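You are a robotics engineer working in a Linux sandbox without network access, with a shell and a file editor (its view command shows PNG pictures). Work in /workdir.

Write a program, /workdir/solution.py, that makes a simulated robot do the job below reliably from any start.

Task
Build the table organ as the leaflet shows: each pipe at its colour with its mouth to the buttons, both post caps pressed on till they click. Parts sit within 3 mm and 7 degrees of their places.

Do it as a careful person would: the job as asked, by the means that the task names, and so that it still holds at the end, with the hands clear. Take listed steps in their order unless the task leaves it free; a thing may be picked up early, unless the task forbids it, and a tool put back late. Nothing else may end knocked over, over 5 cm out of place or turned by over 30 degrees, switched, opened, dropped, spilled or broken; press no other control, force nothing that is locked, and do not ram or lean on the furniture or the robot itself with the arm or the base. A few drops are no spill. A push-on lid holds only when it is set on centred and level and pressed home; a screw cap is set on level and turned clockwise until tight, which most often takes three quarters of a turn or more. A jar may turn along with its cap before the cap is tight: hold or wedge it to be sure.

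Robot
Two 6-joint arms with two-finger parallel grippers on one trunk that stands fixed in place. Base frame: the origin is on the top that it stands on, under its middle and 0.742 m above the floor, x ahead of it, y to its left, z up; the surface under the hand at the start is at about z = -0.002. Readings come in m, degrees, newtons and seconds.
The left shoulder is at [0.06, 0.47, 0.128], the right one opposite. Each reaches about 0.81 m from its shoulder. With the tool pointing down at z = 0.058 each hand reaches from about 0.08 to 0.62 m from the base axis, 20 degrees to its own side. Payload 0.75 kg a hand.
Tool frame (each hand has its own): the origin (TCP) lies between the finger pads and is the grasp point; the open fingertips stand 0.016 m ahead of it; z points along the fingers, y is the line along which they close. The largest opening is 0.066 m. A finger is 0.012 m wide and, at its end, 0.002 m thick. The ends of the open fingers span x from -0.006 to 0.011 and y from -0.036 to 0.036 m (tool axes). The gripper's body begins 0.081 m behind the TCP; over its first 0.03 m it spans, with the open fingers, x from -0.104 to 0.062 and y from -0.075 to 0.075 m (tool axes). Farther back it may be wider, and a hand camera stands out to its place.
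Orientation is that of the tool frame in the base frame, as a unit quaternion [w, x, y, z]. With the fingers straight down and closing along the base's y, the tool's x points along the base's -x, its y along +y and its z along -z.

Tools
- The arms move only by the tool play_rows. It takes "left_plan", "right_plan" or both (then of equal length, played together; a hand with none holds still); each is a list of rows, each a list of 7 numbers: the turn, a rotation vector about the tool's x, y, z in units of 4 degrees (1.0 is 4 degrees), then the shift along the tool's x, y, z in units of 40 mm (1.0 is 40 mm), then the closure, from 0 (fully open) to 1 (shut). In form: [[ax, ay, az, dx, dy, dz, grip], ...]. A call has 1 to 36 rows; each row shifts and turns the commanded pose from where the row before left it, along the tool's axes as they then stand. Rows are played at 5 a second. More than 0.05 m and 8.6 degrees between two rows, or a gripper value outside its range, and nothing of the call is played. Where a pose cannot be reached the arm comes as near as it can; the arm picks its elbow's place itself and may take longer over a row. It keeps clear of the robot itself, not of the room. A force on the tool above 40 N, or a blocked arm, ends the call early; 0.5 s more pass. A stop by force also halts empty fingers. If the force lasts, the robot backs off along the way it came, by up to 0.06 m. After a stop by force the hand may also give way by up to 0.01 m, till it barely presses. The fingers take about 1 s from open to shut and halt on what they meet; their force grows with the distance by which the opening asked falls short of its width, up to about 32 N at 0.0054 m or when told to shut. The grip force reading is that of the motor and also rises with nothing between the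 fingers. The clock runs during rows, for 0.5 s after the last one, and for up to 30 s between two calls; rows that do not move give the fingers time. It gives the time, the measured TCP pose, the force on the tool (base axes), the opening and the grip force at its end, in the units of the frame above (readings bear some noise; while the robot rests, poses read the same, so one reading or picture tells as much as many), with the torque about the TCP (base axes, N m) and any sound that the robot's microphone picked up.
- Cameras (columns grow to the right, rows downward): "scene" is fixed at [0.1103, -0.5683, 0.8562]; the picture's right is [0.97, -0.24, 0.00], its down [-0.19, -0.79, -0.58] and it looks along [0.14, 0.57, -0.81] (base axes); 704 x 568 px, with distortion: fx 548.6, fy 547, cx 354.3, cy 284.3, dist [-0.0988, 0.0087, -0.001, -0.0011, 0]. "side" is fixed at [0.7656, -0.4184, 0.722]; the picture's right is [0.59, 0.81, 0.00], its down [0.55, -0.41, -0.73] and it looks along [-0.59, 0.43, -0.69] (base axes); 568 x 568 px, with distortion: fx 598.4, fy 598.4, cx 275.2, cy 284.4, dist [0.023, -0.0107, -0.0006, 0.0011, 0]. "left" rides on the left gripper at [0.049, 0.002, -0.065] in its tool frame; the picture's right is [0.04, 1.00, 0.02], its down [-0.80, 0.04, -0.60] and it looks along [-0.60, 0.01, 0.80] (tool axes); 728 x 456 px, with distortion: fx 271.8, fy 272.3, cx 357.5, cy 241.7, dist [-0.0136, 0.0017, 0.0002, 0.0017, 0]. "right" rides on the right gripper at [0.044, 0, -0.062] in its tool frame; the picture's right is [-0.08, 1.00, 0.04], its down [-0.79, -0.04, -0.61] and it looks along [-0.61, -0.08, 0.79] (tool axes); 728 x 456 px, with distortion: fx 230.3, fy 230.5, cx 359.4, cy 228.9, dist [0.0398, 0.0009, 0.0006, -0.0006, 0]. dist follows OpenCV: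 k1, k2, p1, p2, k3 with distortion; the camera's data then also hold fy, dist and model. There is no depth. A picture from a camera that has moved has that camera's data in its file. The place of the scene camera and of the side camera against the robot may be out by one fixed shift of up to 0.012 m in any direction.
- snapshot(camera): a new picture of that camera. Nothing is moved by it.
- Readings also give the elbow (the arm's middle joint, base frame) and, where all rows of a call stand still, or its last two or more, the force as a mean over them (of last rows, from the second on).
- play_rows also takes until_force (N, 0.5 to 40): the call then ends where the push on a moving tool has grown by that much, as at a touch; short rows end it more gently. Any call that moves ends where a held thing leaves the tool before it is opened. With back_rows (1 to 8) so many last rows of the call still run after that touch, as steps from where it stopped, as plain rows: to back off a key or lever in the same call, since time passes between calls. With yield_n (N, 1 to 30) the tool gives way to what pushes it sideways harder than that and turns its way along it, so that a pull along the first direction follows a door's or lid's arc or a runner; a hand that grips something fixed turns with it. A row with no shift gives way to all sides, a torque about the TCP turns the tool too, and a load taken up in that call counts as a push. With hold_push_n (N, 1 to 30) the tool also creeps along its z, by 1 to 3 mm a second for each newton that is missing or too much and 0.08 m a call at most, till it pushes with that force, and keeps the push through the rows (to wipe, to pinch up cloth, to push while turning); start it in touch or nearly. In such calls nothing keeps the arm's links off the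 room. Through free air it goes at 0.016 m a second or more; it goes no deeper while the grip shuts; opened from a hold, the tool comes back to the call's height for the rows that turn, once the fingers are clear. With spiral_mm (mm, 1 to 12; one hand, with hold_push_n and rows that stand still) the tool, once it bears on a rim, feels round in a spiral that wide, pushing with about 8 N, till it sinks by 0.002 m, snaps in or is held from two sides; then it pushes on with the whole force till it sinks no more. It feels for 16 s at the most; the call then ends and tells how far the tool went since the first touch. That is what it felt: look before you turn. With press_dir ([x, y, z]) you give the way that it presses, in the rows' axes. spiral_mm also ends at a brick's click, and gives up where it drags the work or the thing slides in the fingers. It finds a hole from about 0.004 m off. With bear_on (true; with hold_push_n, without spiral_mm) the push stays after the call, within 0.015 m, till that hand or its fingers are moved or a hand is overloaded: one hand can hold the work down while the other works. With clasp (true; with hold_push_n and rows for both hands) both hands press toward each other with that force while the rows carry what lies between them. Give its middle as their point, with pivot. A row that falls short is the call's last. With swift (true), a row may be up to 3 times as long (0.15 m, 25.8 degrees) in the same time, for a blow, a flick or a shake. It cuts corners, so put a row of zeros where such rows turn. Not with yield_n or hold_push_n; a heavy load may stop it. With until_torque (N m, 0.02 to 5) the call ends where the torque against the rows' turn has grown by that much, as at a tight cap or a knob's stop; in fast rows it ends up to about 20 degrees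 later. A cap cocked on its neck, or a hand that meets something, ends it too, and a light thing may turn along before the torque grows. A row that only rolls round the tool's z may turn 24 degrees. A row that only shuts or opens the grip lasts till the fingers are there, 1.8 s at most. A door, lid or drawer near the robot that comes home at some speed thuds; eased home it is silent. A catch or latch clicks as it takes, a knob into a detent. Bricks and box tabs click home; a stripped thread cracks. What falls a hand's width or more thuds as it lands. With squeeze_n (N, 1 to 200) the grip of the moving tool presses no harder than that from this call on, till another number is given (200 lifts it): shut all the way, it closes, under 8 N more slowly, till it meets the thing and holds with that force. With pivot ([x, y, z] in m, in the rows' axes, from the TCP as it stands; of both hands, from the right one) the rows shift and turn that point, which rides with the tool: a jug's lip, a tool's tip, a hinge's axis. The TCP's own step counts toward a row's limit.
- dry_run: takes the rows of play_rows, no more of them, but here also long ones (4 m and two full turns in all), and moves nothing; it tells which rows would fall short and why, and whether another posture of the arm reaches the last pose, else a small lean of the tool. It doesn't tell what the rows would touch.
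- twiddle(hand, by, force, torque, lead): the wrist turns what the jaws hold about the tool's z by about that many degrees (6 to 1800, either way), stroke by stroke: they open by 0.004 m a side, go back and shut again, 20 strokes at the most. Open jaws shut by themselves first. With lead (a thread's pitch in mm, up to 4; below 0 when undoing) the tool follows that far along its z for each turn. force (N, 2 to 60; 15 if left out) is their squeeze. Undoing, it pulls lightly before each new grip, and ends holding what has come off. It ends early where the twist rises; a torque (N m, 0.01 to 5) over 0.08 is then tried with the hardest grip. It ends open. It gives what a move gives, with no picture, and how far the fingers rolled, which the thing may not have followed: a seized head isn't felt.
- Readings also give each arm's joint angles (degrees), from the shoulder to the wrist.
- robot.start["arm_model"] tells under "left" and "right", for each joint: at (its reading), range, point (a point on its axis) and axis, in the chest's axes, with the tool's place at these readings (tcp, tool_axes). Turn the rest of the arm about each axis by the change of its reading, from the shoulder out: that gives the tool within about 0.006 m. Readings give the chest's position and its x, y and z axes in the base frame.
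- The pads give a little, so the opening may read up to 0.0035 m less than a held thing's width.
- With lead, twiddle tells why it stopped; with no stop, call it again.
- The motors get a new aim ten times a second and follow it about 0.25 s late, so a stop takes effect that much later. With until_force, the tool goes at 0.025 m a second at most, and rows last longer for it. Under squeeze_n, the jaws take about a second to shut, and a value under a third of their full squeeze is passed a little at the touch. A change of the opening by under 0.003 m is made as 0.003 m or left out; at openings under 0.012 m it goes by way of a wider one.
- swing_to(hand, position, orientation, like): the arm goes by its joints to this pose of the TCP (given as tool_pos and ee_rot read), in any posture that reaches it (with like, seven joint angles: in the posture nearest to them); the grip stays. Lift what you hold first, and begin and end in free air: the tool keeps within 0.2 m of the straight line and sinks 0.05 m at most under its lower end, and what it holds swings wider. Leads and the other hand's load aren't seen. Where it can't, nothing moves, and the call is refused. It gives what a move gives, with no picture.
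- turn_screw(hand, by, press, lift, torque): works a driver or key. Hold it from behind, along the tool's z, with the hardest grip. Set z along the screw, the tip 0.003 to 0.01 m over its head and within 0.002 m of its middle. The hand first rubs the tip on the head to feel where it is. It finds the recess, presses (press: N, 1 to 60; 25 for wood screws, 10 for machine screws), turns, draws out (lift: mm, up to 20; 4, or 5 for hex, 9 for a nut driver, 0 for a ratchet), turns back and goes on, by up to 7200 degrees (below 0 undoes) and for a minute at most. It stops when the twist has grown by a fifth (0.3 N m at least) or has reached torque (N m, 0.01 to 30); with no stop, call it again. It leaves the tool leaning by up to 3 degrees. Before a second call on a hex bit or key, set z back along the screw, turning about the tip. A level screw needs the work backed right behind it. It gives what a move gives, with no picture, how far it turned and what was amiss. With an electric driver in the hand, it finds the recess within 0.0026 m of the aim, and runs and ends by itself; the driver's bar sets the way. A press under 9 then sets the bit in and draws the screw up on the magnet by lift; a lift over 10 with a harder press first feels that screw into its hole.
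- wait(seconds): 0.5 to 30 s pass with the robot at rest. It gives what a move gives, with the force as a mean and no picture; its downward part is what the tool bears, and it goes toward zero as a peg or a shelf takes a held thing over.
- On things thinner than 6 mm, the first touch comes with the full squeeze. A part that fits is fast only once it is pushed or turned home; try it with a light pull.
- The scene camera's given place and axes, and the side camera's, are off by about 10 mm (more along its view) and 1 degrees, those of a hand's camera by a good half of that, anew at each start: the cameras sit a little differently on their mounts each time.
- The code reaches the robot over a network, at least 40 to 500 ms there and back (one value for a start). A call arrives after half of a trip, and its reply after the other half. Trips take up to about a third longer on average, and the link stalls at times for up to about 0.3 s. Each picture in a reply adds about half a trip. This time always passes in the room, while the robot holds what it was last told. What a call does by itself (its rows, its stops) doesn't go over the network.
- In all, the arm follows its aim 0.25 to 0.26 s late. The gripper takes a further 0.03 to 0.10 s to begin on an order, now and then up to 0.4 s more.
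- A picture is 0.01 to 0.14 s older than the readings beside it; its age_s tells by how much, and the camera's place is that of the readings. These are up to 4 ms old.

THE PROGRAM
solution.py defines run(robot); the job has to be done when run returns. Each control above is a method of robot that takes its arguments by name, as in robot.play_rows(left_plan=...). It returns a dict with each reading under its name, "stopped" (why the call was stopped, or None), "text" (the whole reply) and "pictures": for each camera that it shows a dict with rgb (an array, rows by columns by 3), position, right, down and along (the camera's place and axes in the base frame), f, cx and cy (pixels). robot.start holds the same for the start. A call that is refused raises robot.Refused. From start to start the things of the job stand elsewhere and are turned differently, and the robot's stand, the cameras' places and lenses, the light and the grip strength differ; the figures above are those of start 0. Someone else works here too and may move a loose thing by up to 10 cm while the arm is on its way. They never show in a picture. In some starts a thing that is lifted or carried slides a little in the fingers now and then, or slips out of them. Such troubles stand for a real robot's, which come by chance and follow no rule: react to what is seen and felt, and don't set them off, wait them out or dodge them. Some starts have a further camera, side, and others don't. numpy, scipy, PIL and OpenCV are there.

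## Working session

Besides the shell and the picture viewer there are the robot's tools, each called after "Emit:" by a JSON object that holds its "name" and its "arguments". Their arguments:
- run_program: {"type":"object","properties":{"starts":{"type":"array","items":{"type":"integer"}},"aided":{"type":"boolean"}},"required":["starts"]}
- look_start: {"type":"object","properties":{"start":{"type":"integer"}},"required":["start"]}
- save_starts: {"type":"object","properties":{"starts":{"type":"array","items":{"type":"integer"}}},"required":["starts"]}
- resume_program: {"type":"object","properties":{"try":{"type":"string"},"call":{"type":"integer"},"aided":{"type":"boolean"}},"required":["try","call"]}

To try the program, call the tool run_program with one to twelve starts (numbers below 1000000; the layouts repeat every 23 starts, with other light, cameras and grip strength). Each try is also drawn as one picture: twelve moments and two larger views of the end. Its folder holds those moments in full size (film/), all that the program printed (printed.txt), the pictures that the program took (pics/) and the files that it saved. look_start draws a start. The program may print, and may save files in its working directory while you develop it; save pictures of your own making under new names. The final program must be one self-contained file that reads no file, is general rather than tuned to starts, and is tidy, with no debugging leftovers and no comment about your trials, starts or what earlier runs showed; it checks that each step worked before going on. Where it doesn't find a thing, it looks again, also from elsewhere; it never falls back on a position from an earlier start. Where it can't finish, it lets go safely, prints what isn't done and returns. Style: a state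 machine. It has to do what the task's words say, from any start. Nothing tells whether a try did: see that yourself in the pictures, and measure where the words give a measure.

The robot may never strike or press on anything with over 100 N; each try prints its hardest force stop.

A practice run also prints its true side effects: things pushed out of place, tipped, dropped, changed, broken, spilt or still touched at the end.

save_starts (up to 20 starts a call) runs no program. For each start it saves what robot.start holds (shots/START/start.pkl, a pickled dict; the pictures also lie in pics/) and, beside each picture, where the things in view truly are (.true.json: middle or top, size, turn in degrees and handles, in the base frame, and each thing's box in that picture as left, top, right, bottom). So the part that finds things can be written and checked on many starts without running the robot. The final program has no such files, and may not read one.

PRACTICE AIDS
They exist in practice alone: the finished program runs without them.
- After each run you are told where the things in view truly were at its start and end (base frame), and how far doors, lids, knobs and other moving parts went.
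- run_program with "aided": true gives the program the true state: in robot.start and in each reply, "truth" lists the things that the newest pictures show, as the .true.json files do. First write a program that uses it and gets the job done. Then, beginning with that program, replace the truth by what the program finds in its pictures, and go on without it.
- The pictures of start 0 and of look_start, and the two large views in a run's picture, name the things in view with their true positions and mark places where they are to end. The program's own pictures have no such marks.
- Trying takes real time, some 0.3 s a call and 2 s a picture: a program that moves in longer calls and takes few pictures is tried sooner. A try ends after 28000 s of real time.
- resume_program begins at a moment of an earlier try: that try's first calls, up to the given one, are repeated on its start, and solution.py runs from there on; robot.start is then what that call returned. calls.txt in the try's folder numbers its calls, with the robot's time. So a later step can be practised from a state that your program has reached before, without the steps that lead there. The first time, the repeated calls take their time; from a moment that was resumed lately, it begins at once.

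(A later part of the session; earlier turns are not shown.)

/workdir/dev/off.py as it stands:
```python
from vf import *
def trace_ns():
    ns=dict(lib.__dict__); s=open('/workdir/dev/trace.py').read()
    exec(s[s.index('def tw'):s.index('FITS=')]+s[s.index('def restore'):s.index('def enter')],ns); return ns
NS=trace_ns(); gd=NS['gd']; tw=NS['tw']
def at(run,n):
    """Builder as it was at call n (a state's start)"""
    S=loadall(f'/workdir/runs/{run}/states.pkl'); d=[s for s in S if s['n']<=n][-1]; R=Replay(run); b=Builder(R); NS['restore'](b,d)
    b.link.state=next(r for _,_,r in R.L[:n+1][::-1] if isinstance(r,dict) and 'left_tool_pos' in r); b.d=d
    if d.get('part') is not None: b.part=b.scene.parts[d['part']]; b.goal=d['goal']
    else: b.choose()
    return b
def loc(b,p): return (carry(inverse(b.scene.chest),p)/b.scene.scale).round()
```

```bash
cd /workdir && cat src/65_find.py && cat dev/sv2.py
```

```text
# ---------------------------------------------------------------- finding loose parts

BLOB_SIZES = 1.4 * 1.5 ** np.arange(7)
FIELD = np.array([(-400, -560, -60), (200, 560, 200)])


def plausible(scene, part, points, screens, upright):
    """Whether the badge of a part at rest can be at these points."""
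    local, gaps = carry(inverse(scene.chest), points), screens.gaps(points)
    inside = np.all((local > FIELD[0]) & (local < FIELD[1]), 1) & (gaps > 4)
    inside &= (local[:, 0] < 100 * scene.scale) | (np.abs(local[:, 1]) > 330 * scene.scale)
    if upright:
        return inside & (np.abs(points[:, 2] - scene.ground(points) - part.badge[2]) < (8 if part.round else 15))
    return inside & (gaps < (15 if part.round else 90))


def badge_places(scene, part, views, screens, upright):
    """Places where the views agree on a patch of the part's colour and size, the likeliest first."""
    layers, points = [], [np.zeros((1, 3))]
    for view in views:
        mask = view.mask(part.colour)
        for badge in scene.badges_like(part):
            if view.depth(badge) > 30:
                radius = int(7 * view.focal[0] / view.depth(badge))
                cv2.circle(mask, (view.project(badge) / 2).astype(int).tolist(), radius, 0, -1)
        layers.append(np.array([blurred(mask, size) - blurred(mask, 2.2 * size) for size in BLOB_SIZES]))
        best = layers[-1].max(0)
        peaks = np.argwhere((best == cv2.dilate(best, np.ones((9, 9)))) & (best > 0.15))
        if len(peaks):
            rays = view.rays(2 * peaks[np.argsort(-best[tuple(peaks.T)])[:25], ::-1] + 0.5)
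            points.append(np.vstack(view.eye + np.geomspace(50, 520, 160)[:, None, None] * rays))
    points = np.vstack(points)
    points = points[plausible(scene, part, points, screens, upright)]
    sums, counts = np.zeros(len(points)), np.ones(len(points))
    for view, layer in zip(views, layers):
        shown = view.shows(points, screens) & (norm(points - view.eye) < 520)
        columns, rows = (view.project(points[shown]) / 2 + 0.25).astype(int).T
        sizes = 2.6 * view.focal[0] / view.depth(points[shown])
        sums[shown] += layer[np.abs(np.log(sizes[:, None] / BLOB_SIZES)).argmin(1), rows, columns]
        counts[shown] += 1
    scores = sums / counts
    while len(scores) and scores.max() > 0.12:
        point = points[scores.argmax()]
        yield point
        scores[norm(points - point) < 20] = 0


def resting_poses(scene, part, badge, upright):
    """The ways in which a part can stand, or else lie, with its badge at this place."""
    azimuths = np.arange(0, 360, 12 if part.kind == "pipe" else 30) * DEG + turn_of(scene.chest)[2]
    height, leans = badge[2] - scene.ground(badge), []
    if part.round or -14 < height - part.badge[2] < 18:
        leans += [(azimuth, 0.0) for azimuth in (azimuths[:8] if part.kind == "pipe" else [0.0])]
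    if not upright and part.round:
        leans += [(0.0, np.pi)] + [(azimuth, (90 if part.kind == "cap" else 85) * DEG) for azimuth in azimuths]
    if not upright and part.kind == "pipe" and height < 90:
        for azimuth in azimuths:
            rise = badge[2] - 8 - scene.ground(badge - 0.7 * part.badge[2] * heading(azimuth))
            leans.append((azimuth, np.pi / 2))
            if abs(rise) > 12:
                leans.append((azimuth, np.arccos(min(rise / part.badge[2], 1))))
    return [pose(badge, spin_z(azimuth) @ spin_y(lean)) @ pose(-part.badge) for azimuth, lean in leans]


def tumbled_poses(scene, part, view):
    """The ways in which a small part can rest with its badge where it is expected in this view."""
    badge = carry(part.pose, part.badge)
    levels = scene.ground(badge) + np.array([part.shape.width / 2, part.badge[2]])[:1 if part.kind == "cap" else 2]
    badges = [badge] + [view.on_level(view.project(badge), level)[0] for level in levels if abs(level - badge[2]) > 4]
    return [frame for badge in badges for frame in resting_poses(scene, part, badge, False)]


def rack_poses(scene, part, views):
    """Where the rack's outline fits the views best, lying flat on the mat or on the chest."""
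    xs, ys = (np.arange(*FIELD[:, n], 2.5) for n in range(2))
    top, found = part.shape.points[part.shape.points[:, 2] > part.shape.length - 0.1], []
    for level in (MAT_LEVEL + 8, MAT_LEVEL, 0):
        frame = scene.chest @ pose(scene.scale * level * Z)
        plans = [view.plan(frame @ pose(part.shape.length * Z), xs, ys) for view in views]
        edges = sum(valid * np.minimum(norm(np.dstack(np.gradient(np.log(colours + 12), axis=(0, 1)))), 0.25)
                    for colours, valid in plans) / (0.5 + sum(valid for _, valid in plans))
        edges = blurred(edges, 0.5) - blurred(edges, 3)
        for yaw in np.arange(-90, 90, 2) * DEG:
            cells = np.round((top @ spin_z(yaw).T)[:, :2] / 2.5).astype(int)
            half = np.abs(cells).max(0) + 4
            drawing = np.zeros(2 * half + 1)
            drawing[tuple((cells + half).T)] = 0.2
            score, cell = best_match(edges, blurred(drawing, 0.8) - blurred(drawing, 3))
            found.append((score, frame @ pose((*(FIELD[0, :2] + 2.5 * cell), 0), spin_z(yaw))))
    return [guess for _, guess in sorted(found, key=lambda entry: -entry[0])[:5]]


def nearest_views(views, points, screens, count=3):
    shares = [view.shows(points, screens).mean() / norm(view.eye - points.mean(0)) for view in views]
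    return [views[n] for n in np.argsort(shares)[::-1][:count] if shares[n] > 0]


def coloured_share(part, frame, views, screens):
    """How much of the part's badge has the part's colour in these views."""
    if part.kind == "rack":
        return 0.5
    points = carry(frame, part.badge + skin(column(8 if part.kind == "pipe" else 4, (-4, 4)), 4))
    seen = [view.sample(view.mask(part.colour), view.project(points))[view.shows(points, screens)] for view in views]
    return np.concatenate([[0.0], *seen]).mean()


def convincing(part, frame, support, views, screens):
    if support < part.sure - (0.07 if part.round else 0.15):
        return False
    share = coloured_share(part, frame, views, screens)
    return share > 0.2 and support + 0.2 * share > 0.58


def best_fit(part, guesses, views, screens, rng):
    """The best of the guesses as the first view shows it, and its support in all of them."""
    def fitted(guess, view):
        spreads = leeway(3.5, 7 if part.kind == "cap" else 4)
        return Fit(part.shape, guess, pose(carry(guess, part.badge)), spreads, view, screens).search(rng).refine()

    fits = [fitted(guess, view) for guess in guesses for view in views[:1]]
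    fits, rated = [fit for fit in fits if fit.count > 20 and (not part.round or fit.view.scene.bears(part, fit.pose))], []
    for fit in sorted(fits, key=lambda fit: -fit.support)[:5]:
        each = [fit] + [fitted(fit.pose, view) for view in views[1:]]
        rated.append((fit.pose, np.average([one.support for one in each], weights=[one.count + 1 for one in each])))
    return max(rated, key=lambda entry: entry[1], default=(np.eye(4), 0.0))


def candidates(scene, part, views, screens, upright):
    """Places where the part may be, each with the poses that it may have there."""
    if part.kind == "rack":
        guesses = rack_poses(scene, part, views)
        yield carry(guesses[0], part.shape.skin), guesses
        return
    badges = itertools.islice(badge_places(scene, part, views, screens, upright), 15 if upright else 6)
    if part.kind == "pipe":
        tops = [scene.at(x, y, MAT_LEVEL) + part.badge for x, y in POCKETS]
        badges = [top for top in tops if coloured_share(part, pose(top - part.badge), views, screens) > 0.15] + list(badges)
    for badge in badges:
        yield badge[None], resting_poses(scene, part, badge, upright)


def detect(scene, part, views, upright, ruled_out, rng):
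    """The pose of a loose part that these views show, or None."""
    screens, taken = Obstacles(scene.solids([part])), [*scene.badges_like(part), *ruled_out]
    for points, guesses in candidates(scene, part, views, screens, upright):
        nearest = nearest_views(views, points, screens)
        frame, support = best_fit(part, guesses, nearest, screens, rng)
        if convincing(part, frame, support, nearest, screens):
            body = carry(frame, np.linspace(part.shape.middle, part.badge, 5))
            if screens.gaps(body).mean() > 2 and all(norm(body[-1] - badge) > 17 for badge in taken):
                return frame
    return None


def mouth_points(scene, frame, face):
    """Three points on a face of a pipe where its mouth would be and three above, and the way that it faces."""
    side = frame @ turn(face * np.pi / 2 * Z)
    points = [(-10, y, MOUTH + z) for z in (0.4, 10) for y in (-3.5, 0, 3.5)]
    return carry(side, scene.scale * np.array(points)), -side[:3, 0]


def over_rim(scene, points):
    """The points, raised a little where the rim of a pocket would only just seem to hide them."""
    return points + np.clip(scene.chest[2, 3] + 2 - points[:, 2:], 0, 9) * Z


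def mouth_shade(scene, frame, face, view):
    """How bright the darkest slot near a mouth's place is, against the wood above it and beside it."""
    grid = [[(-10, y, MOUTH + z) for y in (-4, 0, 4, -8.5, 8.5)] for z in range(-9, 12)]
    pixels = view.project(carry(frame @ turn(face * np.pi / 2 * Z), scene.scale * np.array(grid)))
    shades = view.sample(view.rgb, pixels).mean(-1) + 1
    bands = shades[:-2] + shades[1:-1] + shades[2:]
    slots = bands[:-7, :3].max(1)
    return np.min(slots / bands[7:, :3].mean(1) + slots / bands[:-7, 3:].mean(1)) / 2


def note_mouth(scene, part, frame, view, screens):
    """Adds what a view shows of the four faces of a pipe to the votes on where its mouth is."""
    for face in range(4):
        points, facing = mouth_points(scene, frame, face)
        way = view.eye - points[1]
        if facing @ unit(way) > 0.25 and view.shows(over_rim(scene, points), screens).all():
            weight = facing @ unit(way) * (150 / norm(way)) * (3 if part.carrier else 1)
            vote = weight * np.clip((0.68 - mouth_shade(scene, frame, face, view)) / 0.18, -1, 1)
            part.votes[face] = np.clip(part.votes[face] + vote, -6, 6)
# survey replay: sv2.py runs...
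from off import *
for run in sys.argv[1:]:
    r=openrun(run); b=at(run,r.S[0]['n']); sc=b.scene; first=r.S[0]['pics']; t=time.time()
    V=[r.view(k) for k in range(first+1,min(first+10,r.S[1]['pics'])+1)]
    for kinds,up in((("rack","pipe","button"),True),(("pipe","cap"),False)):
        for p in sc.parts:
            if p.place is None and p.kind in kinds: b.spot(p,V,up)
    out=[]; T=r.truth; unl=0
    for p in sc.parts:
        if p.place is None: out.append('MISSING '+p.name); continue
        if p.kind=='cap': out.append('cap%s'%loc(b,p.middle)[:2].astype(int)); continue
        d=min(norm((1e3*np.array(x['centre'])-p.middle)[:2]) for x in T if p.kind in x['name'].split()[-1] and (p.kind!='pipe' or p.colour in x['name']))
        if d>10: out.append('%s%s'%(p.name if p.kind!='button' else 'b',loc(b,p.middle)[:2].astype(int)))
    print(run[9:],*out,flush=True)
```

```bash
cd /workdir && cat src/70_crew.py src/80_hands.py
```

```text
# ---------------------------------------------------------------- moving and looking

class Crew:
    """Both arms at work in the scene."""

    def __init__(self, robot):
        self.link = Link(robot)
        self.link.call("wait", seconds=1.0)
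        self.arms = [Arm(self.link, side) for side in ("left", "right")]
        self.scene = Scene(self.arms)
        self.calibration = Calibration(self.scene)
        self.rng = np.random.default_rng(0)

    def margin(self, arm):
        return 17 if self.calibration.count(arm) >= 6 else 50

    def route(self, arm, goal, margin):
        return find_route(arm, goal, self.scene.obstacles(arm), margin, self.rng)

    def go(self, arm, goal):
        """Takes an arm to a posture; an idle other arm makes way."""
        other = self.scene.other(arm)
        if not other.load and arm.gap(goal, arm.opening, Obstacles(other.solids()), arm.cargo) < 12:
            self.park(other)
        route = self.route(arm, goal, self.margin(arm))
        if not route and not other.load:
            self.park(other)
        route = route or self.route(arm, goal, self.margin(arm)) or self.route(arm, goal, self.margin(arm) / 2)
        if not route:
            raise NoWay(f"no free way for the {arm.side} arm")
        arm.travel(route)

    def park(self, arm):
        goal = arm.solve(hand_down((270, arm.sign * 340, 260), -arm.sign * 45 * DEG, 15 * DEG))
        if span(goal, arm.joints) > 40:
            route = self.route(arm, goal, self.margin(arm)) or self.route(arm, goal, self.margin(arm) / 3)
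            if not route:
                raise NoWay(f"no free way back for the {arm.side} arm")
            arm.travel(route)

    def snap(self, arm):
        return View(arm, self.link.picture(arm.side), self.scene)

    def look(self, arm, points, choices, avoid=(), without=(), enough=0.9):
        """Pictures these points from the best of the choices (cost, direction, distance); gives one view or none."""
        scene, points, now = self.scene, np.reshape(points, (-1, 3)), arm.joints
        hands = [*avoid, *(scene.other(arm).solids() if scene.other(arm).load else [])]
        screens = Obstacles(scene.solids([arm.load, *without]) + hands)
        obstacles = Obstacles(scene.solids([arm.load]) + scene.keep_out() + hands)
        options = [(cost + span(q, now) / 500, q) for cost, direction, distance in choices
                   for q in viewpoints(arm, points.mean(0), direction, distance)]
        best, least = None, np.inf
        for cost, q in sorted(options, key=lambda option: option[0]):
            if cost >= least:
                break
            if arm.gap(q, WIDEST, obstacles) > 12:
                share = arm.share_seen(q, points, screens)
                cost += 6 * max(0.0, 1 - share / enough)
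                if share > 0 and cost < least:
                    best, least = q, cost
        if best is not None:
            with suppress(NoWay):
                self.go(arm, best)
                arm.set_fingers(WIDEST)
                return [self.snap(arm)]
        return []

    def find_chest(self, arm):
        """Looks down from several places until the chest is recognised."""
        for x, y, pitch in ((300, 55, 10), (270, 40, 3), (330, 90, 14), (260, -30, 14), (300, 170, 10), (220, 30, 0)):
            place = hand_down((x, arm.sign * y, 255), 0, pitch * DEG)
            goal = arm.reach(about(place[:3, 3], -arm.sign * (12 if y > 0 else 25) * DEG * X) @ place)
            if goal is not None:
                self.go(arm, goal)
                if self.calibration.add(self.snap(arm)):
                    return True
        return False

    def study_chest(self, arm, count, distances):
        """Looks at the chest in postures as different as can be."""
        scene = self.scene
        obstacles, screens = scene.obstacles(arm), Obstacles(scene.solids())
        holes = carry(scene.chest, scene.scale * CHEST_HOLES + Z)
        options = [q for azimuth, elevation, distance, y in
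                   itertools.product(range(0, 360, 45), (42, 60, 80), distances, (-40, 40))
                   for q in viewpoints(arm, scene.at(-35, y, 0), heading(azimuth * DEG, elevation * DEG), distance)]
        options, weights = np.array(options), np.array([2.5, 1.5, 1.5, 1, 1, 0.7])
        known = [view.read_joints for view, _, _ in self.calibration.sightings if view.arm is arm] or [arm.joints]
        novelty, chosen = norm((options[:, None] - known) * weights).min(1), []
        while len(chosen) < count and novelty.max() > 0:
            q = options[novelty.argmax()]
            novelty[novelty.argmax()] = 0
            if arm.gap(q, WIDEST, obstacles) > self.margin(arm) + 5 and arm.share_seen(q, holes, screens) > 0.7:
                chosen.append(q)
                novelty = np.minimum(novelty, norm((options - q) * weights))
        while chosen:
            self.go(arm, chosen.pop(int(np.argmin(span(np.array(chosen), arm.joints)))))
            self.calibration.add(self.snap(arm))
# ---------------------------------------------------------------- handling parts

class Hands(Crew):
    """The crew's ways of finding, measuring and taking parts."""

    # Where to look on the arm's side: a place in the chest's frame, azimuth, elevation and distance.
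    STATIONS = [((-160, 0, -30), 90, 75, 260), ((34, 290, 50), 220, 45, 230), ((34, 290, 50), 140, 45, 230),
                ((-20, 340, -10), 120, 80, 290), ((-180, 310, -35), 90, 85, 270),
                ((-110, 190, -25), 180, 70, 220), ((-90, 440, -25), 200, 75, 240), ((40, 440, -30), 100, 65, 240),
                ((40, 200, 0), 270, 80, 270), ((-30, 70, 0), 170, 65, 230), ((-290, 170, -40), 30, 75, 260)]
    FRONT_STATIONS = [((-25, 50, 45), 205, 35, 190), ((-25, 50, 45), 150, 35, 190)]
    BOARD_STATION = ((-40, 0, 0), 165, 60, 230)

    def scan(self, arm, station, swing=0):
        """Takes a picture from a station; the list is empty if it cannot be reached."""
        (x, y, z), azimuth, elevation, distance = station
        depth, rise = (25, (-45, 20, 90)) if z > 0 else (70, (2,))
        points = [self.scene.at(x + dx, arm.sign * y + dy, z + dz)
                  for dx in (-depth, 0, depth) for dy in (-110, -55, 0, 55, 110) for dz in rise]
        azimuth = turn_of(self.scene.chest)[2] + arm.sign * (azimuth + swing) * DEG
        choices = [(abs(change) / 15 + back / 50, heading(azimuth, (elevation + change) * DEG), distance + back)
                   for change in (0, -12, 12, -24) for back in (0, 50)]
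        return self.look(arm, points, choices, without=self.scene.parts)

    def free_arm(self, point):
        """The nearer one of the arms that carry nothing."""
        return min((arm for arm in self.arms if not arm.load), key=lambda arm: norm(arm.shoulder - point))

    def peer(self, part, points, distance):
        """Takes a picture of these points from some way above."""
        choices = [(self.rng.uniform(0, 1.5) + back / 40, heading(azimuth * DEG, elevation * DEG), distance + back)
                   for azimuth in range(0, 360, 45) for elevation in (45, 62, 80) for back in (0, 50, 110)]
        return self.look(self.free_arm(np.mean(points, 0)), points, choices, without=[part], avoid=part.solids)

    def spot(self, part, views, upright, ruled_out=()):
        """Tries to make out a part in these views."""
        part.place = detect(self.scene, part, views, upright, ruled_out, self.rng)
        if part.place is not None and part.kind == "pipe":
            part.votes[:] = 0
            screens = Obstacles(self.scene.solids([part]))
            for view in nearest_views(views, carry(part.pose, part.shape.skin), screens, 6):
                self.sight(part, view, pose(carry(part.pose, part.badge)), leeway(3, 2))
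            part.heed_votes()
        return part.place is not None

    def tour(self, part, near):
        """Pictures from more and more places, the nearest to a point first."""
        ground = np.r_[near[:2], self.scene.ground(near) + 15]
        for _ in range(2):
            yield self.peer(part, ground + skin(box((-60, 60), (-60, 60), (0, 1)), 40), 230)
        stations = sorted(itertools.product(self.arms, self.STATIONS), key=lambda entry: norm(
            (self.scene.at(*np.multiply(entry[1][0], (1, entry[0].sign, 1))) - near)[:2]))
        for swing, (arm, station) in itertools.product((0, 100), stations):
            yield self.scan(arm, station, swing)

    def search(self, part, near):
        """Looks about until the part is found and a close look bears that out."""
        views, ruled_out = [], []
        for fresh in self.tour(part, near):
            views += fresh
            for upright in (True, False)[part.kind == "cap":] if fresh and len(views) > 1 else ():
                if self.spot(part, views[-12:], upright, ruled_out[-4:]):
                    if self.still_there(part):
                        return
                    ruled_out.append(carry(part.pose, part.badge))
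                    part.place = None
        raise Setback(f"the {part.name} was not found")

    def still_there(self, part):
        points = carry(part.pose, part.shape.skin)
        return any(self.confirm(part, view) for _ in range(2) for view in self.peer(part, points, 130 if part.round else 190))

    def sight(self, part, view, pivot, spreads, motion=np.eye(4)):
        screens = Obstacles(self.scene.solids([part]))
        fit = sight(part.shape, motion @ part.pose, pivot, spreads, view, screens, self.rng)
        if part.kind == "pipe" and fit.support > 0.45:
            note_mouth(self.scene, part, fit.pose, view, screens)
        return fit

    def confirm(self, part, view):
        """Takes a loose part's pose anew from a close view; tells whether it is still there."""
        screens = Obstacles(self.scene.solids([part]))
        frame, support = best_fit(part, [part.pose] * 4, [view], screens, self.rng)
        if part.kind == "cap" or part.round and support < 0.7:
            frame, support = best_fit(part, [frame, *tumbled_poses(self.scene, part, view)], [view], screens, self.rng)
        if part.round:
            share = coloured_share(part, frame, [view], screens)
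            support = (support + 0.05 * share) * (share > 0.18)
        if support > part.sure:
            part.pose = aligned(part.pose, frame) if part.round else frame
        return support > part.sure

    def sight_board(self, view, motion=np.eye(4)):
        chest = self.scene.wind_chest
        return self.sight(chest, view, motion @ chest.pose, leeway((3.5, 3.5, 1.5), (0.3, 0.3, 0.7)), motion)

    def follow_board(self, views):
        """Takes from these views how far the kit's board has crept on the table."""
        chest, fits = self.scene.chest, map(self.sight_board, views)
        slides = [fit.change * fit.spreads for fit in fits if fit.support > 0.5 and fit.count > 100]
        if slides:
            self.scene.shift(chest @ twist(0.8 * np.mean(slides, 0) * (1, 1, 0, 0, 0, 1)) @ inverse(chest))

    def check_board(self):
        """Looks whether the kit's board has been pushed, however far."""
        scene = self.scene
        for view in self.scan(self.free_arm(scene.at(0, 0, 0)), self.BOARD_STATION):
            frame = self.calibration.search(view, scene.chest, 110, np.arange(-20, 21, 2), [scene.scale])[1]
            leap = frame @ inverse(scene.chest)
            if self.sight_board(view, leap).support > max(self.sight_board(view).support + 0.08, 0.5):
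                scene.shift(leap)
            self.follow_board([view])

    def seek_mouth(self, part, enough):
        """Looks at a pipe's faces until one leads by so many votes; tells whether it is another than was thought."""
        for face in np.argsort(-part.votes) if part.kind == "pipe" else ():
            if np.diff(np.sort(part.votes))[-1] > enough:
                break
            points, facing = mouth_points(self.scene, part.pose, face)
            ways = [heading(azimuth * DEG, elevation * DEG)
                    for azimuth in range(0, 360, 20) for elevation in (15, 35, 55)]
            choices = [(3 * (1 - way @ facing) + distance / 80, way, distance)
                       for way in ways if way @ facing > 0.4 for distance in (130, 170, 220)]
            points = over_rim(self.scene, points + 2 * facing)
            for view in self.look(self.free_arm(points[0]), points, choices):
                self.sight(part, view, pose(part.middle), leeway(3, 2))
        return part.heed_votes()

    def holds(self, arm, part):
        return arm.grip == 1 and -5 < arm.opening - part.shape.width < 4

    def measure(self, part, view, landmark=None):
        """Takes a part's place from a view, if need be against a landmark in it, and returns the fit's support."""
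        pivot, motion = part.holder @ pose(part.hinge), np.eye(4)
        depth = np.r_[0.006 * carry(inverse(pivot), view.eye), 0, 0, 0]
        covariance = np.outer(depth, depth) + np.diag(leeway(0.08, 0.1) ** 2)
        if landmark:
            ground = self.sight(landmark, view, pivot, leeway(2.5, 0.5))
            if ground.support < 0.4:
                return 0.0
            motion, covariance = ground.motion, covariance + ground.covariance
        fit = self.sight(part, view, pivot, part.play, motion)
        if fit.support < 0.55 and view.arm is part.carrier:
            back = motion @ part.holder @ part.first_place @ inverse(part.pose)
            wider = self.sight(part, view, pivot, part.play * (2.5, 1, 2.5, 1.5, 3, 1.5), back)
            if wider.support > max(fit.support + 0.1, 0.5):
                fit, part.pose = wider, inverse(motion) @ wider.pose
                part.loosen()
        if fit.support < 0.4 + min(0.03 * fit.change @ fit.change, 0.16) or fit.count < 15:
            return 0.0
        part.take_clue(view.arm, inverse(motion) @ fit.pose, covariance + fit.covariance)
        return fit.support

    def view_in_hand(self, part, landmark=None):
        """Measures anew how a part lies in the fingers, since it may have slid."""
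        if not self.holds(part.carrier, part):
            raise Setback(f"the {part.name} has left the fingers")
        part.loosen()
        return self.measure(part, self.snap(part.carrier), landmark)

    def gauge(self, part, seat):
        """Measures a carried part against its seat with both cameras."""
        seen = self.view_in_hand(part, seat.landmark)
        if not self.measure(part, self.snap(self.scene.other(part.carrier)), seat.landmark) and not seen:
            raise Setback(f"the {part.name} could not be made out at its seat")

    def watch(self, arm, seat, part, avoid=()):
        """Brings a camera to where it sees the part enter, across the way in which it is least known."""
        around = skin(column(part.shape.width / 2, (2, 14)), 20)
        offsets = self.scene.scale * POST_Y * np.array([Y, -Y]) if part.kind == "rack" else [0]
        points = carry(seat.frame, np.vstack([around + seat.lead + seat.entry * Z + offset for offset in offsets]))
        doubt, front = unit(part.doubt(seat.lead)), -seat.frame[:3, 0] * (part.kind == "pipe")
        choices = [(4 * (heading(azimuth) @ doubt) ** 2 - heading(azimuth) @ front + elevation / 40 + distance / 50
                    + self.rng.uniform(0, seat.steps / 10), heading(azimuth, elevation * DEG), distance)
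                   for azimuth in np.arange(0, 360, 20) * DEG for elevation in (15, 28, 42, 56)
                   for distance in (120, 150, 190, 240)]
        return self.look(arm, points, choices, [*avoid, *part.solids], [part])

    def verify(self, seat, part, views):
        """Tells whether a part that is let go sits in its seat; looks closer where these views deny it."""
        for arm in (None, *self.arms):
            views = self.watch(arm, seat, part) if arm else views
            part.loosen()
            supports = [self.measure(part, view, seat.landmark) for view in views]
            if max(supports, default=0) > part.sure and seat.takes(part):
                part.pose = seat.frame
                return not self.seek_mouth(part, 0.6)
        return False

    def approach(self, grasp, part):
        """Brings the open fingers up to a part and takes a picture there."""
        arm = grasp.arm
        arm.set_fingers(part.opening)
        self.go(arm, arm.posture(grasp.way_in(part.pose)[0]))
        return self.snap(arm)

    def take(self, grasp, part):
        """Goes the last of the way, in two stretches of which the second makes up for the first, and grips."""
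        arm = grasp.arm
        for tool in grasp.way_in(part.pose)[1:]:
            arm.line(tool, 8)
        arm.set_fingers(0)
        if not self.holds(arm, part):
            raise Setback(f"the fingers missed the {part.name}")
        part.pass_to(arm)
        part.place = pose(-carry(part.place, carry(grasp.tool, PAD)) * Y) @ part.place
        part.slack, part.tried = SLACKS[0], []

    def hoist(self, arm):
        """Draws the load out from under what covers it and raises it till it is free."""
        part = arm.load
        for _ in range(3):
            if self.scene.covers(part):
                arm.line(arm.tool @ pose(-20 * Z), 6)
        goal = pose(max(self.scene.lift(part), 35) * Z) @ arm.tool
        arm.line(goal)
        if (goal - arm.tool)[2, 3] > 15:
            arm.lose_step()
            part.pass_to(None)
            self.withdraw(arm, part, part.opening)
            raise Setback(f"the {part.name} is stuck")

    def withdraw(self, arm, part, opening):
        """Opens the fingers and draws them back from a part."""
        standoff = Grasp(arm, part, inverse(part.pose) @ arm.tool).standoff
        arm.set_fingers(opening)
        arm.line(arm.tool @ pose(-standoff * Z))

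    def back_off(self, opening):
        """Draws the hands out of touch, the empty ones first."""
        for arm in self.arms:
            close = arm.grip > 0 and arm.hand_gap(arm.tool, arm.opening, self.scene.obstacles(arm)) < 12
            if not arm.load and (close or arm.grip == 1):
                arm.set_fingers(max(opening, arm.opening + 6 * (arm.grip == 1)))
                with suppress(Setback):
                    arm.line(arm.tool @ pose(-25 * Z))
        for arm in self.arms:
            if arm.load and self.scene.lift(arm.load):
                with suppress(Setback):
                    self.hoist(arm)
```

```bash
cd /workdir && cat src/90_job.py src/60_fit.py
```

```text
# ---------------------------------------------------------------- the job, as a state machine

class Builder(Hands):
    """Each state does one step, checks it, and returns the state that follows."""

    PATIENCE = 60  # steps after which a seat is put off, and after as many again given up
    MOST_SETBACKS = 150

    def __init__(self, robot):
        super().__init__(robot)
        self.seats, self.seat, self.part = [], None, None
        self.goal = self.taker = self.last_seen = None
        self.setbacks = self.fumbles = self.reviews = 0

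    def work(self):
        state = self.calibrate
        while state:
            try:
                state = state()
            except (Setback, ValueError, cv2.error) as setback:
                print("Setback:", setback)
                self.setbacks += 1
                state = self.recover if self.setbacks < (self.MOST_SETBACKS + 10 if self.seats else 4) else self.finish

    def calibrate(self):
        scene = self.scene
        for arm in self.arms:
            self.park(scene.other(arm))
            if not self.find_chest(arm):
                raise Setback("the wind chest was not found")
            self.study_chest(arm, 5, (220, 270))
            self.study_chest(arm, 6, (140, 190))
        scene.furnish()
        self.seats, self.last_seen = kit_seats(scene, self.calibration.order), scene.at(0, 0, 0)
        return self.survey

    def survey(self):
        """Looks over the work place for all the parts."""
        scene, views = self.scene, []
        for stations, arms in ((self.STATIONS[:5], self.arms[::-1]), (self.STATIONS[5:], self.arms)):
            if all(part.place is not None for part in scene.parts):
                break
            for arm in arms:
                self.park(scene.other(arm))
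                views += [view for station in stations for view in self.scan(arm, station)]
            for kinds, upright in ((("rack", "pipe", "button"), True), (("pipe", "cap"), False)):
                for part in scene.parts:
                    if part.place is None and part.kind in kinds:
                        self.spot(part, views, upright)
        scene.surveyed = True
        return self.choose

    def choose(self):
        """Takes the next seat that is not done and the part for it."""
        seats = self.seats if self.seats[0].part else self.seats[:1]
        waiting = [seat for seat in seats
                   if not seat.done and seat.steps < 2 * self.PATIENCE and self.setbacks < self.MOST_SETBACKS]
        seat = min(waiting, key=lambda seat: seat.steps // self.PATIENCE, default=None)
        if self.part and self.part.carrier:
            return self.plan if seat is self.seat and self.fumbles < 3 else self.put_aside
        if not seat:
            return self.review
        loose = [part for part in self.scene.parts if not part.seat and seat.suits(part)]
        self.seat, self.part = seat, seat.part or min(loose, key=seat.remoteness)
        self.last_seen = seat.store if self.part.hinge is None else self.last_seen
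        seat.steps += 1
        return self.press_home if seat.part else self.find if self.part.place is None else self.pick

    def find(self):
        self.seat.steps += 6
        self.search(self.part, self.last_seen)
        return self.choose

    def lose(self, part):
        self.last_seen = part.middle
        part.pass_to(None)
        part.place, part.tried = None, []

    def pick(self):
        part = self.part
        self.seek_mouth(part, 0.35)
        if part.round:
            part.pose = levelled(part.pose, self.scene.chest)
        for part.slack in SLACKS:
            with suppress(NoWay):
                grasp, before = Planner(self.scene, part, self.seat).chain()[0][0], part.pose
                break
        else:
            self.seat.steps += 8
            raise NoWay(f"the {part.name} cannot be taken where it is")
        part.tried.append(before @ grasp.tool)
        if not self.confirm(part, self.approach(grasp, part)):
            raise Setback(f"the {part.name} was not seen in its place")
        change = twist_of(inverse(before @ grasp.tool) @ part.pose @ grasp.tool)
        if norm(change[:3]) > 12 or norm(change[3:]) > 15 * DEG:
            part.tried.pop()
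            return self.choose
        self.take(grasp, part)
        self.fumbles = 0
        self.hoist(grasp.arm)
        return self.plan

    def plan(self):
        """Decides from how the part lies in the fingers whether it can be set or needs another grasp."""
        part = self.part
        self.seat.steps += 1
        self.view_in_hand(part)
        part.heed_votes()
        planner = Planner(self.scene, part, self.seat)
        (held, _), *onward = planner.chain()
        if not onward:
            self.goal = planner.setting(held)[1]
            return self.present
        self.taker, change = onward[0]
        self.goal = change(held, self.taker)[1]
        return self.hand_over if change == planner.meeting else self.lay_down

    def tool_for(self, height):
        """The tool pose that brings the part this high over its goal."""
        return pose(height * Z) @ self.goal @ inverse(self.part.place)

    def hand_over(self):
        part, giver = self.part, self.part.carrier
        self.go(giver, giver.posture(self.tool_for(0)))
        self.view_in_hand(part)
        fit = self.sight(part, self.approach(self.taker, part), part.pose @ self.taker.tool, leeway(3, 1.5))
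        if fit.support > 0.4:
            part.pose = fit.pose
        self.take(self.taker, part)
        self.withdraw(giver, part, part.opening)
        return self.choose

    def put_aside(self):
        self.goal = Planner(self.scene, self.part, self.seat).leaving()
        return self.lay_down

    def lay_down(self):
        part, arm = self.part, self.part.carrier
        self.go(arm, arm.posture(self.tool_for(35)))
        arm.line(self.tool_for(9), 8)
        arm.line(self.tool_for(-2), 4, free=False)
        part.pass_to(None)
        part.pose = self.goal
        self.withdraw(arm, part, part.opening)
        return self.choose

    def present(self):
        """Holds the part over its seat and brings the other hand's camera to watch."""
        part, seat, arm = self.part, self.seat, self.part.carrier
        self.go(arm, arm.posture(self.tool_for(seat.clear)))
        tools = [self.tool_for(0) @ pose(-30 * Z), self.tool_for(0), self.tool_for(seat.entry)]
        avoid = [solid for tool in tools for solid in arm.solids(arm.posture(tool), part.opening)]
        self.view_in_hand(part, seat.landmark)
        if self.seek_mouth(part, 1.0):
            return self.choose
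        for view in self.watch(self.scene.other(arm), seat, part, avoid):
            self.measure(part, view, seat.landmark)
        return self.lower

    def lower(self):
        """Lines the part up and feels it into its seat; where it stops short, it is set straight."""
        part, seat, arm = self.part, self.seat, self.part.carrier
        planned = self.tool_for(0)
        for _ in range(4):
            seat.steps += 1
            if norm(twist_of(inverse(planned) @ self.tool_for(0)) / leeway(14, 12)) > 1:
                raise Setback(f"the {part.name} has shifted in the fingers")
            if seat.height(part) > seat.entry - 4 or part.kind != "pipe":
                arm.line(self.tool_for(seat.entry + 11), 6)
                self.gauge(part, seat)
                heights = seat.entry + np.array([6, 2.5, -3])
            else:
                heights = seat.height(part) + np.array([6, 2, -3])
            for height in heights:
                arm.line(self.tool_for(height), 2, free=height > seat.entry)
            clicked = arm.feel()
            seat.home = clicked or part.kind != "cap"
            self.gauge(part, seat)
            if clicked or seat.takes(part):
                return self.release
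        raise Setback(f"the {part.name} did not go in")

    def release(self):
        part, arm = self.part, self.part.carrier
        part.pass_to(None)
        self.withdraw(arm, part, part.ajar)
        return self.inspect

    def inspect(self):
        part, seat = self.part, self.seat
        views = [self.snap(arm) for arm in self.arms]
        self.follow_board(views)
        if not self.verify(seat, part, views):
            raise Setback(f"the {part.name} does not sit in its place")
        part.seat, seat.part = seat, part
        return self.choose

    def press_home(self):
        """Presses a cap down with the shut fingertips till it clicks."""
        seat = self.seat
        seat.steps += 10
        touch = Planner(self.scene, seat.part, seat).pressing(self.rng)
        fit = self.sight(seat.landmark, self.approach(touch, seat.part), seat.frame, leeway(2.5, 0.5))
        above, near, on_top = touch.way_in(fit.motion @ seat.frame)
        touch.arm.set_fingers(0)
        touch.arm.line(near, 8)
        touch.arm.line(pose(-Z) @ on_top, 3, free=False)
        seat.home = touch.arm.press(34)
        touch.arm.line(above)
        if not seat.home:
            raise Setback(f"the {seat.name} did not click")
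        return self.choose

    def recover(self):
        """Frees the hands after a setback and makes sure where the board and the part are."""
        self.link.call("wait", seconds=1.0)
        part, seat = self.part, self.seat
        if not part:
            return self.survey if self.seats else self.calibrate
        seat.steps += 2
        self.fumbles += 1
        slipped = part.carrier and not self.holds(part.carrier, part)
        if slipped:
            self.lose(part)
        self.back_off(part.opening)
        self.check_board()
        if slipped and norm((self.last_seen - seat.frame[:3, 3])[:2]) < 10:
            part.pose = seat.frame
            return self.inspect
        if part.place is not None and not (part.carrier or part.seat or self.still_there(part)):
            self.lose(part)
        return self.find if part.place is None and seat.steps < self.PATIENCE else self.choose

    def review(self):
        """Looks whether pipes and buttons still sit in their places."""
        self.reviews += 1
        for arm in self.arms if self.reviews < 3 else ():
            self.park(self.scene.other(arm))
            views = [view for station in self.FRONT_STATIONS for view in self.scan(arm, station)]
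            for seat in self.seats[3:]:
                if seat.part and self.free_arm(seat.frame[:3, 3]) is arm:
                    part = seat.part
                    part.votes = part.votes.clip(-6, 0.5)
                    if not self.verify(seat, part, views):
                        self.seat, self.part, seat.part, part.seat = seat, part, None, None
                        raise Setback(f"the {part.name} does not sit as it should")
        return self.finish

    def finish(self):
        for arm in self.arms:
            with suppress(Setback):
                self.park(arm)
        undone = [seat.name for seat in self.seats if not seat.done] if self.seats else ["all"]
        print("Not done: " + ", ".join(undone) if undone else "The organ is built.")


def run(robot):
    Builder(robot).work()
# ---------------------------------------------------------------- fitting shapes to pictures

class Fit:
    """Fits a shape to the edges in a view. The guess may be off by a twist in the pivot frame."""

    def __init__(self, shape, guess, pivot, spreads, view, screens):
        self.shape, self.guess, self.pivot, self.spreads = shape, guess, pivot, spreads
        self.view, self.screens = view, screens
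        self.change, self.support, self.count, self.covariance = np.zeros(6), 0.0, 0, np.diag(spreads ** 2)

    @property
    def motion(self):
        return self.pivot @ twist(self.change * self.spreads) @ inverse(self.pivot)

    @property
    def pose(self):
        return self.motion @ self.guess

    def outline(self):
        """The pixels of the shape's edges, their normals, their motion as the pose changes, and their variances."""
        view, axes = self.view, self.pivot[:3, :3].T[:, None]
        points, ways = self.shape.edges(self.pose, view.eye)
        shown = view.shows(points, self.screens)
        points, pixels = points[shown], view.project(points[shown])
        along = unit(view.project(points + 0.01 * ways[shown]) - pixels)
        motions = np.concatenate([axes + 0 * points, np.cross(axes, points - carry(self.motion, self.pivot[:3, 3]))])
        shifts = view.project(points + 1e-3 * motions * self.spreads[:, None, None]) - pixels
        return pixels, along[:, ::-1] * (1, -1), 1e3 * shifts, 0.4 + (0.35 * view.focal[0] / view.depth(points)) ** 2

    def search(self, rng, trials=500):
        """Finds the pose roughly, by ever narrower random trials."""
        scatter, distances = np.eye(6), self.view.edge_distances
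        for _ in range(5):
            pixels, normals, shifts, _ = self.outline()
            if len(pixels) < 6:
                break
            steps = np.vstack([np.zeros(6), rng.normal(size=(trials, 6)) @ np.linalg.cholesky(scatter).T])
            some = rng.permutation(len(pixels))[:150]
            moves = np.tensordot(steps, shifts[:, some], 1)
            cells = (pixels[some] + 0.5 + moves).astype(int)
            directions = np.round(np.arctan2(normals[some, 1], normals[some, 0]) * 12 / np.pi).astype(int) % 12
            index = np.ravel_multi_index((directions, cells[..., 1], cells[..., 0]), distances.shape, "clip")
            merits = 1 / (1 + (np.arange(256) / (4 + 1.2 * np.abs((moves[:50] * normals[some]).sum(-1)).mean())) ** 2)
            scores = merits[distances.ravel()[index]].mean(1) - 0.004 * np.square(self.change + steps).sum(1)
            best = steps[np.argsort(-scores)[:20]]
            self.change = self.change + best[0]
            scatter = 0.1 * scatter + 0.45 * (best - best[0]).T @ (best - best[0]) / len(best)
        return self

    def refine(self):
        """Settles the pose on the nearest edges; support is the share of the outline that they bear out."""
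        for reach in (3, 2, 1.5, 1.5):
            pixels, normals, shifts, variances = self.outline()
            self.support, self.count = 0.0, len(pixels)
            if self.count < 6:
                break
            offsets, step = self.view.edge_offsets(pixels, normals, reach), np.zeros(6)
            seen = np.isfinite(offsets)
            terms, offsets = (shifts * normals).sum(-1).T[seen], offsets[seen]
            for width in np.geomspace(0.8 * reach, 0.4 * reach, 4):
                weights = (1 + ((offsets - terms @ step) / width) ** 2) ** -1.5 / variances[seen]
                firmness = terms.T * weights @ terms + np.eye(6)
                step = np.linalg.solve(firmness, terms.T * weights @ offsets - self.change)
            self.change = self.change + step
            self.support = np.exp(-np.square(offsets - terms @ step)).sum() / (self.count + 6)
            self.covariance = np.linalg.inv(firmness) * np.outer(self.spreads, self.spreads)
        return self


def sight(shape, guess, pivot, spreads, view, screens, rng):
    """The best of several fits, of which one starts right from the guess."""
    fits = [Fit(shape, guess, pivot, spreads, view, screens) for _ in range(4)]
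    for fit in fits[1:]:
        fit.search(rng)
    return max((fit.refine() for fit in fits), key=lambda fit: fit.support - 0.006 * fit.change @ fit.change)
```

```bash
cd /workdir && cat build.py && cat py && cat dev/off.py && cat dev/ed.py && ls runs | tail -50 && diff tmp/src_020/50_view.py src/50_view.py
```

```text
#!/usr/bin/env python3
# usage: build.py [dev files...]  -> solution.py
import sys,glob
src=''.join(open(f).read().rstrip('\n')+'\n\n\n' for f in sorted(glob.glob('/workdir/src/*.py')))
open('/workdir/lib.py','w').write(src.rstrip('\n')+'\n')
for a in sys.argv[1:]:
    src+=(a if '=' in a else open(f'/workdir/dev/{a}.py').read())+'\n\n'
open('/workdir/solution.py','w').write(src.rstrip('\n')+'\n')
compile(src,'solution.py','exec'); print(src.count('\n'),'lines')
#!/bin/bash
OPENBLAS_NUM_THREADS=1 PYTHONPATH=$PYTHONPATH:/workdir/dev:/workdir exec python3 "$@"
from vf import *
def trace_ns():
    ns=dict(lib.__dict__); s=open('/workdir/dev/trace.py').read()
    exec(s[s.index('def tw'):s.index('FITS=')]+s[s.index('def restore'):s.index('def enter')],ns); return ns
NS=trace_ns(); gd=NS['gd']; tw=NS['tw']
def at(run,n):
    """Builder as it was at call n (a state's start)"""
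    S=loadall(f'/workdir/runs/{run}/states.pkl'); d=[s for s in S if s['n']<=n][-1]; R=Replay(run); b=Builder(R); NS['restore'](b,d)
    b.link.state=next(r for _,_,r in R.L[:n+1][::-1] if isinstance(r,dict) and 'left_tool_pos' in r); b.d=d
    if d.get('part') is not None: b.part=b.scene.parts[d['part']]; b.goal=d['goal']
    else: b.choose()
    return b
def loc(b,p): return (carry(inverse(b.scene.chest),p)/b.scene.scale).round()
def sub(f,a,b,n=1):
    import glob
    f=glob.glob('/workdir/src/'+f+'*')[0] if f[0].isdigit() else f
    s=open(f).read(); assert s.count(a)>=1,(f,a); assert n!=1 or s.count(a)==1,(f,a,s.count(a)); open(f,'w').write(s.replace(a,b))
def put(f,name,text):
    """replace the def/class of this name by text"""
    import glob,re
    f=glob.glob('/workdir/src/'+f+'*')[0] if f[0].isdigit() else f
    L=open(f).read().split('\n'); hits=[i for i,l in enumerate(L) if re.match(r'\s*(def|class) '+name+r'\b',l)]; assert len(hits)==1,(name,hits)
    i=hits[0]; ind=len(L[i])-len(L[i].lstrip()); j=i+1
    while j<len(L) and (not L[j].strip() or len(L[j])-len(L[j].lstrip())>ind): j+=1
    while not L[j-1].strip(): j-=1
    if not text:
        while L[i-1].strip().startswith('@'): i-=1
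        while j<len(L)-1 and not L[j].strip(): j+=1
    open(f,'w').write('\n'.join(L[:i]+(text.strip('\n').split('\n') if text else [])+L[j:]))
014_start6
015_start6
016_start15
016_start19
016_start2
016_start3
016_start6
016_start9
017_start3
018_start0
018_start1
018_start10
018_start15
018_start19
018_start2
018_start3
018_start4
018_start5
018_start6
018_start7
018_start8
019_start0
019_start11
019_start2
019_start4
019_start6
019_start7
019_start8
019_start9
020_start12
020_start13
020_start14
020_start16
020_start17
020_start18
021_start12
021_start13
021_start14
021_start17
021_start18
022_start24
022_start26
022_start28
022_start33
022_start35
022_start37
022_start38
022_start40
022_start41
022_start42
103c103
<         """For each colour of the camera's palette and for brass, where the picture at half size has it."""
---
>         """For each colour of the camera's palette and for brass, how far the picture at half size has it."""
108,112c108,110
<         brown, yellow = tint(palette["chest"])[1:], tint(palette["yellow"])[1:]
<         gold = (tints[..., 1:] - brown) @ (yellow - brown) / norm(yellow - brown) ** 2
<         around = cv2.morphologyEx(blurred(gold, 2), cv2.MORPH_OPEN, np.ones((35, 35)))
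<         brass = (gold > np.maximum(around + 0.2, 0.3)) & (tints[..., 1] > yellow[0] - 0.1)
<         return {"brass": brass, **{name: nearest == n for n, name in enumerate(palette)}}
---
>         return {**{name: nearest == n for n, name in enumerate(palette)},
>                 "white": whiteness(tints, tint(palette["white"])),
>                 "brass": brassiness(tints, tint(palette["chest"]), tint(palette["yellow"]))}
141a140,155
> 
> 
> def whiteness(tints, white):
>     """How far tints are those of white things, which look warmer in the shade."""
>     light, red, blue = np.moveaxis(tints - white, -1, 0)
>     warmth = 0.6 * light - blue
>     return np.clip((0.135 - warmth) / 0.05, 0, 1) * (warmth > -0.1) * (light > -0.22) * (np.abs(red - 0.06) < 0.17)
> 
> 
> def brassiness(tints, brown, yellow):
>     """How far tints lie on the way from the chest's brown to yellow, and farther so than their surroundings."""
>     way = (yellow - brown) * (0, 1, 1)
>     gold = (tints - brown) @ way / (way @ way)
>     around = cv2.morphologyEx(blurred(gold, 2), cv2.MORPH_OPEN, np.ones((35, 35)))
>     level = np.where(tints[..., 2] < brown[2] + 0.12, np.clip(2.5 * gold + 0.25, 0, 1), gold > 0.3)
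>     return level * (gold > around + 0.2) * (tints[..., 1] > yellow[1] - 0.1)
```

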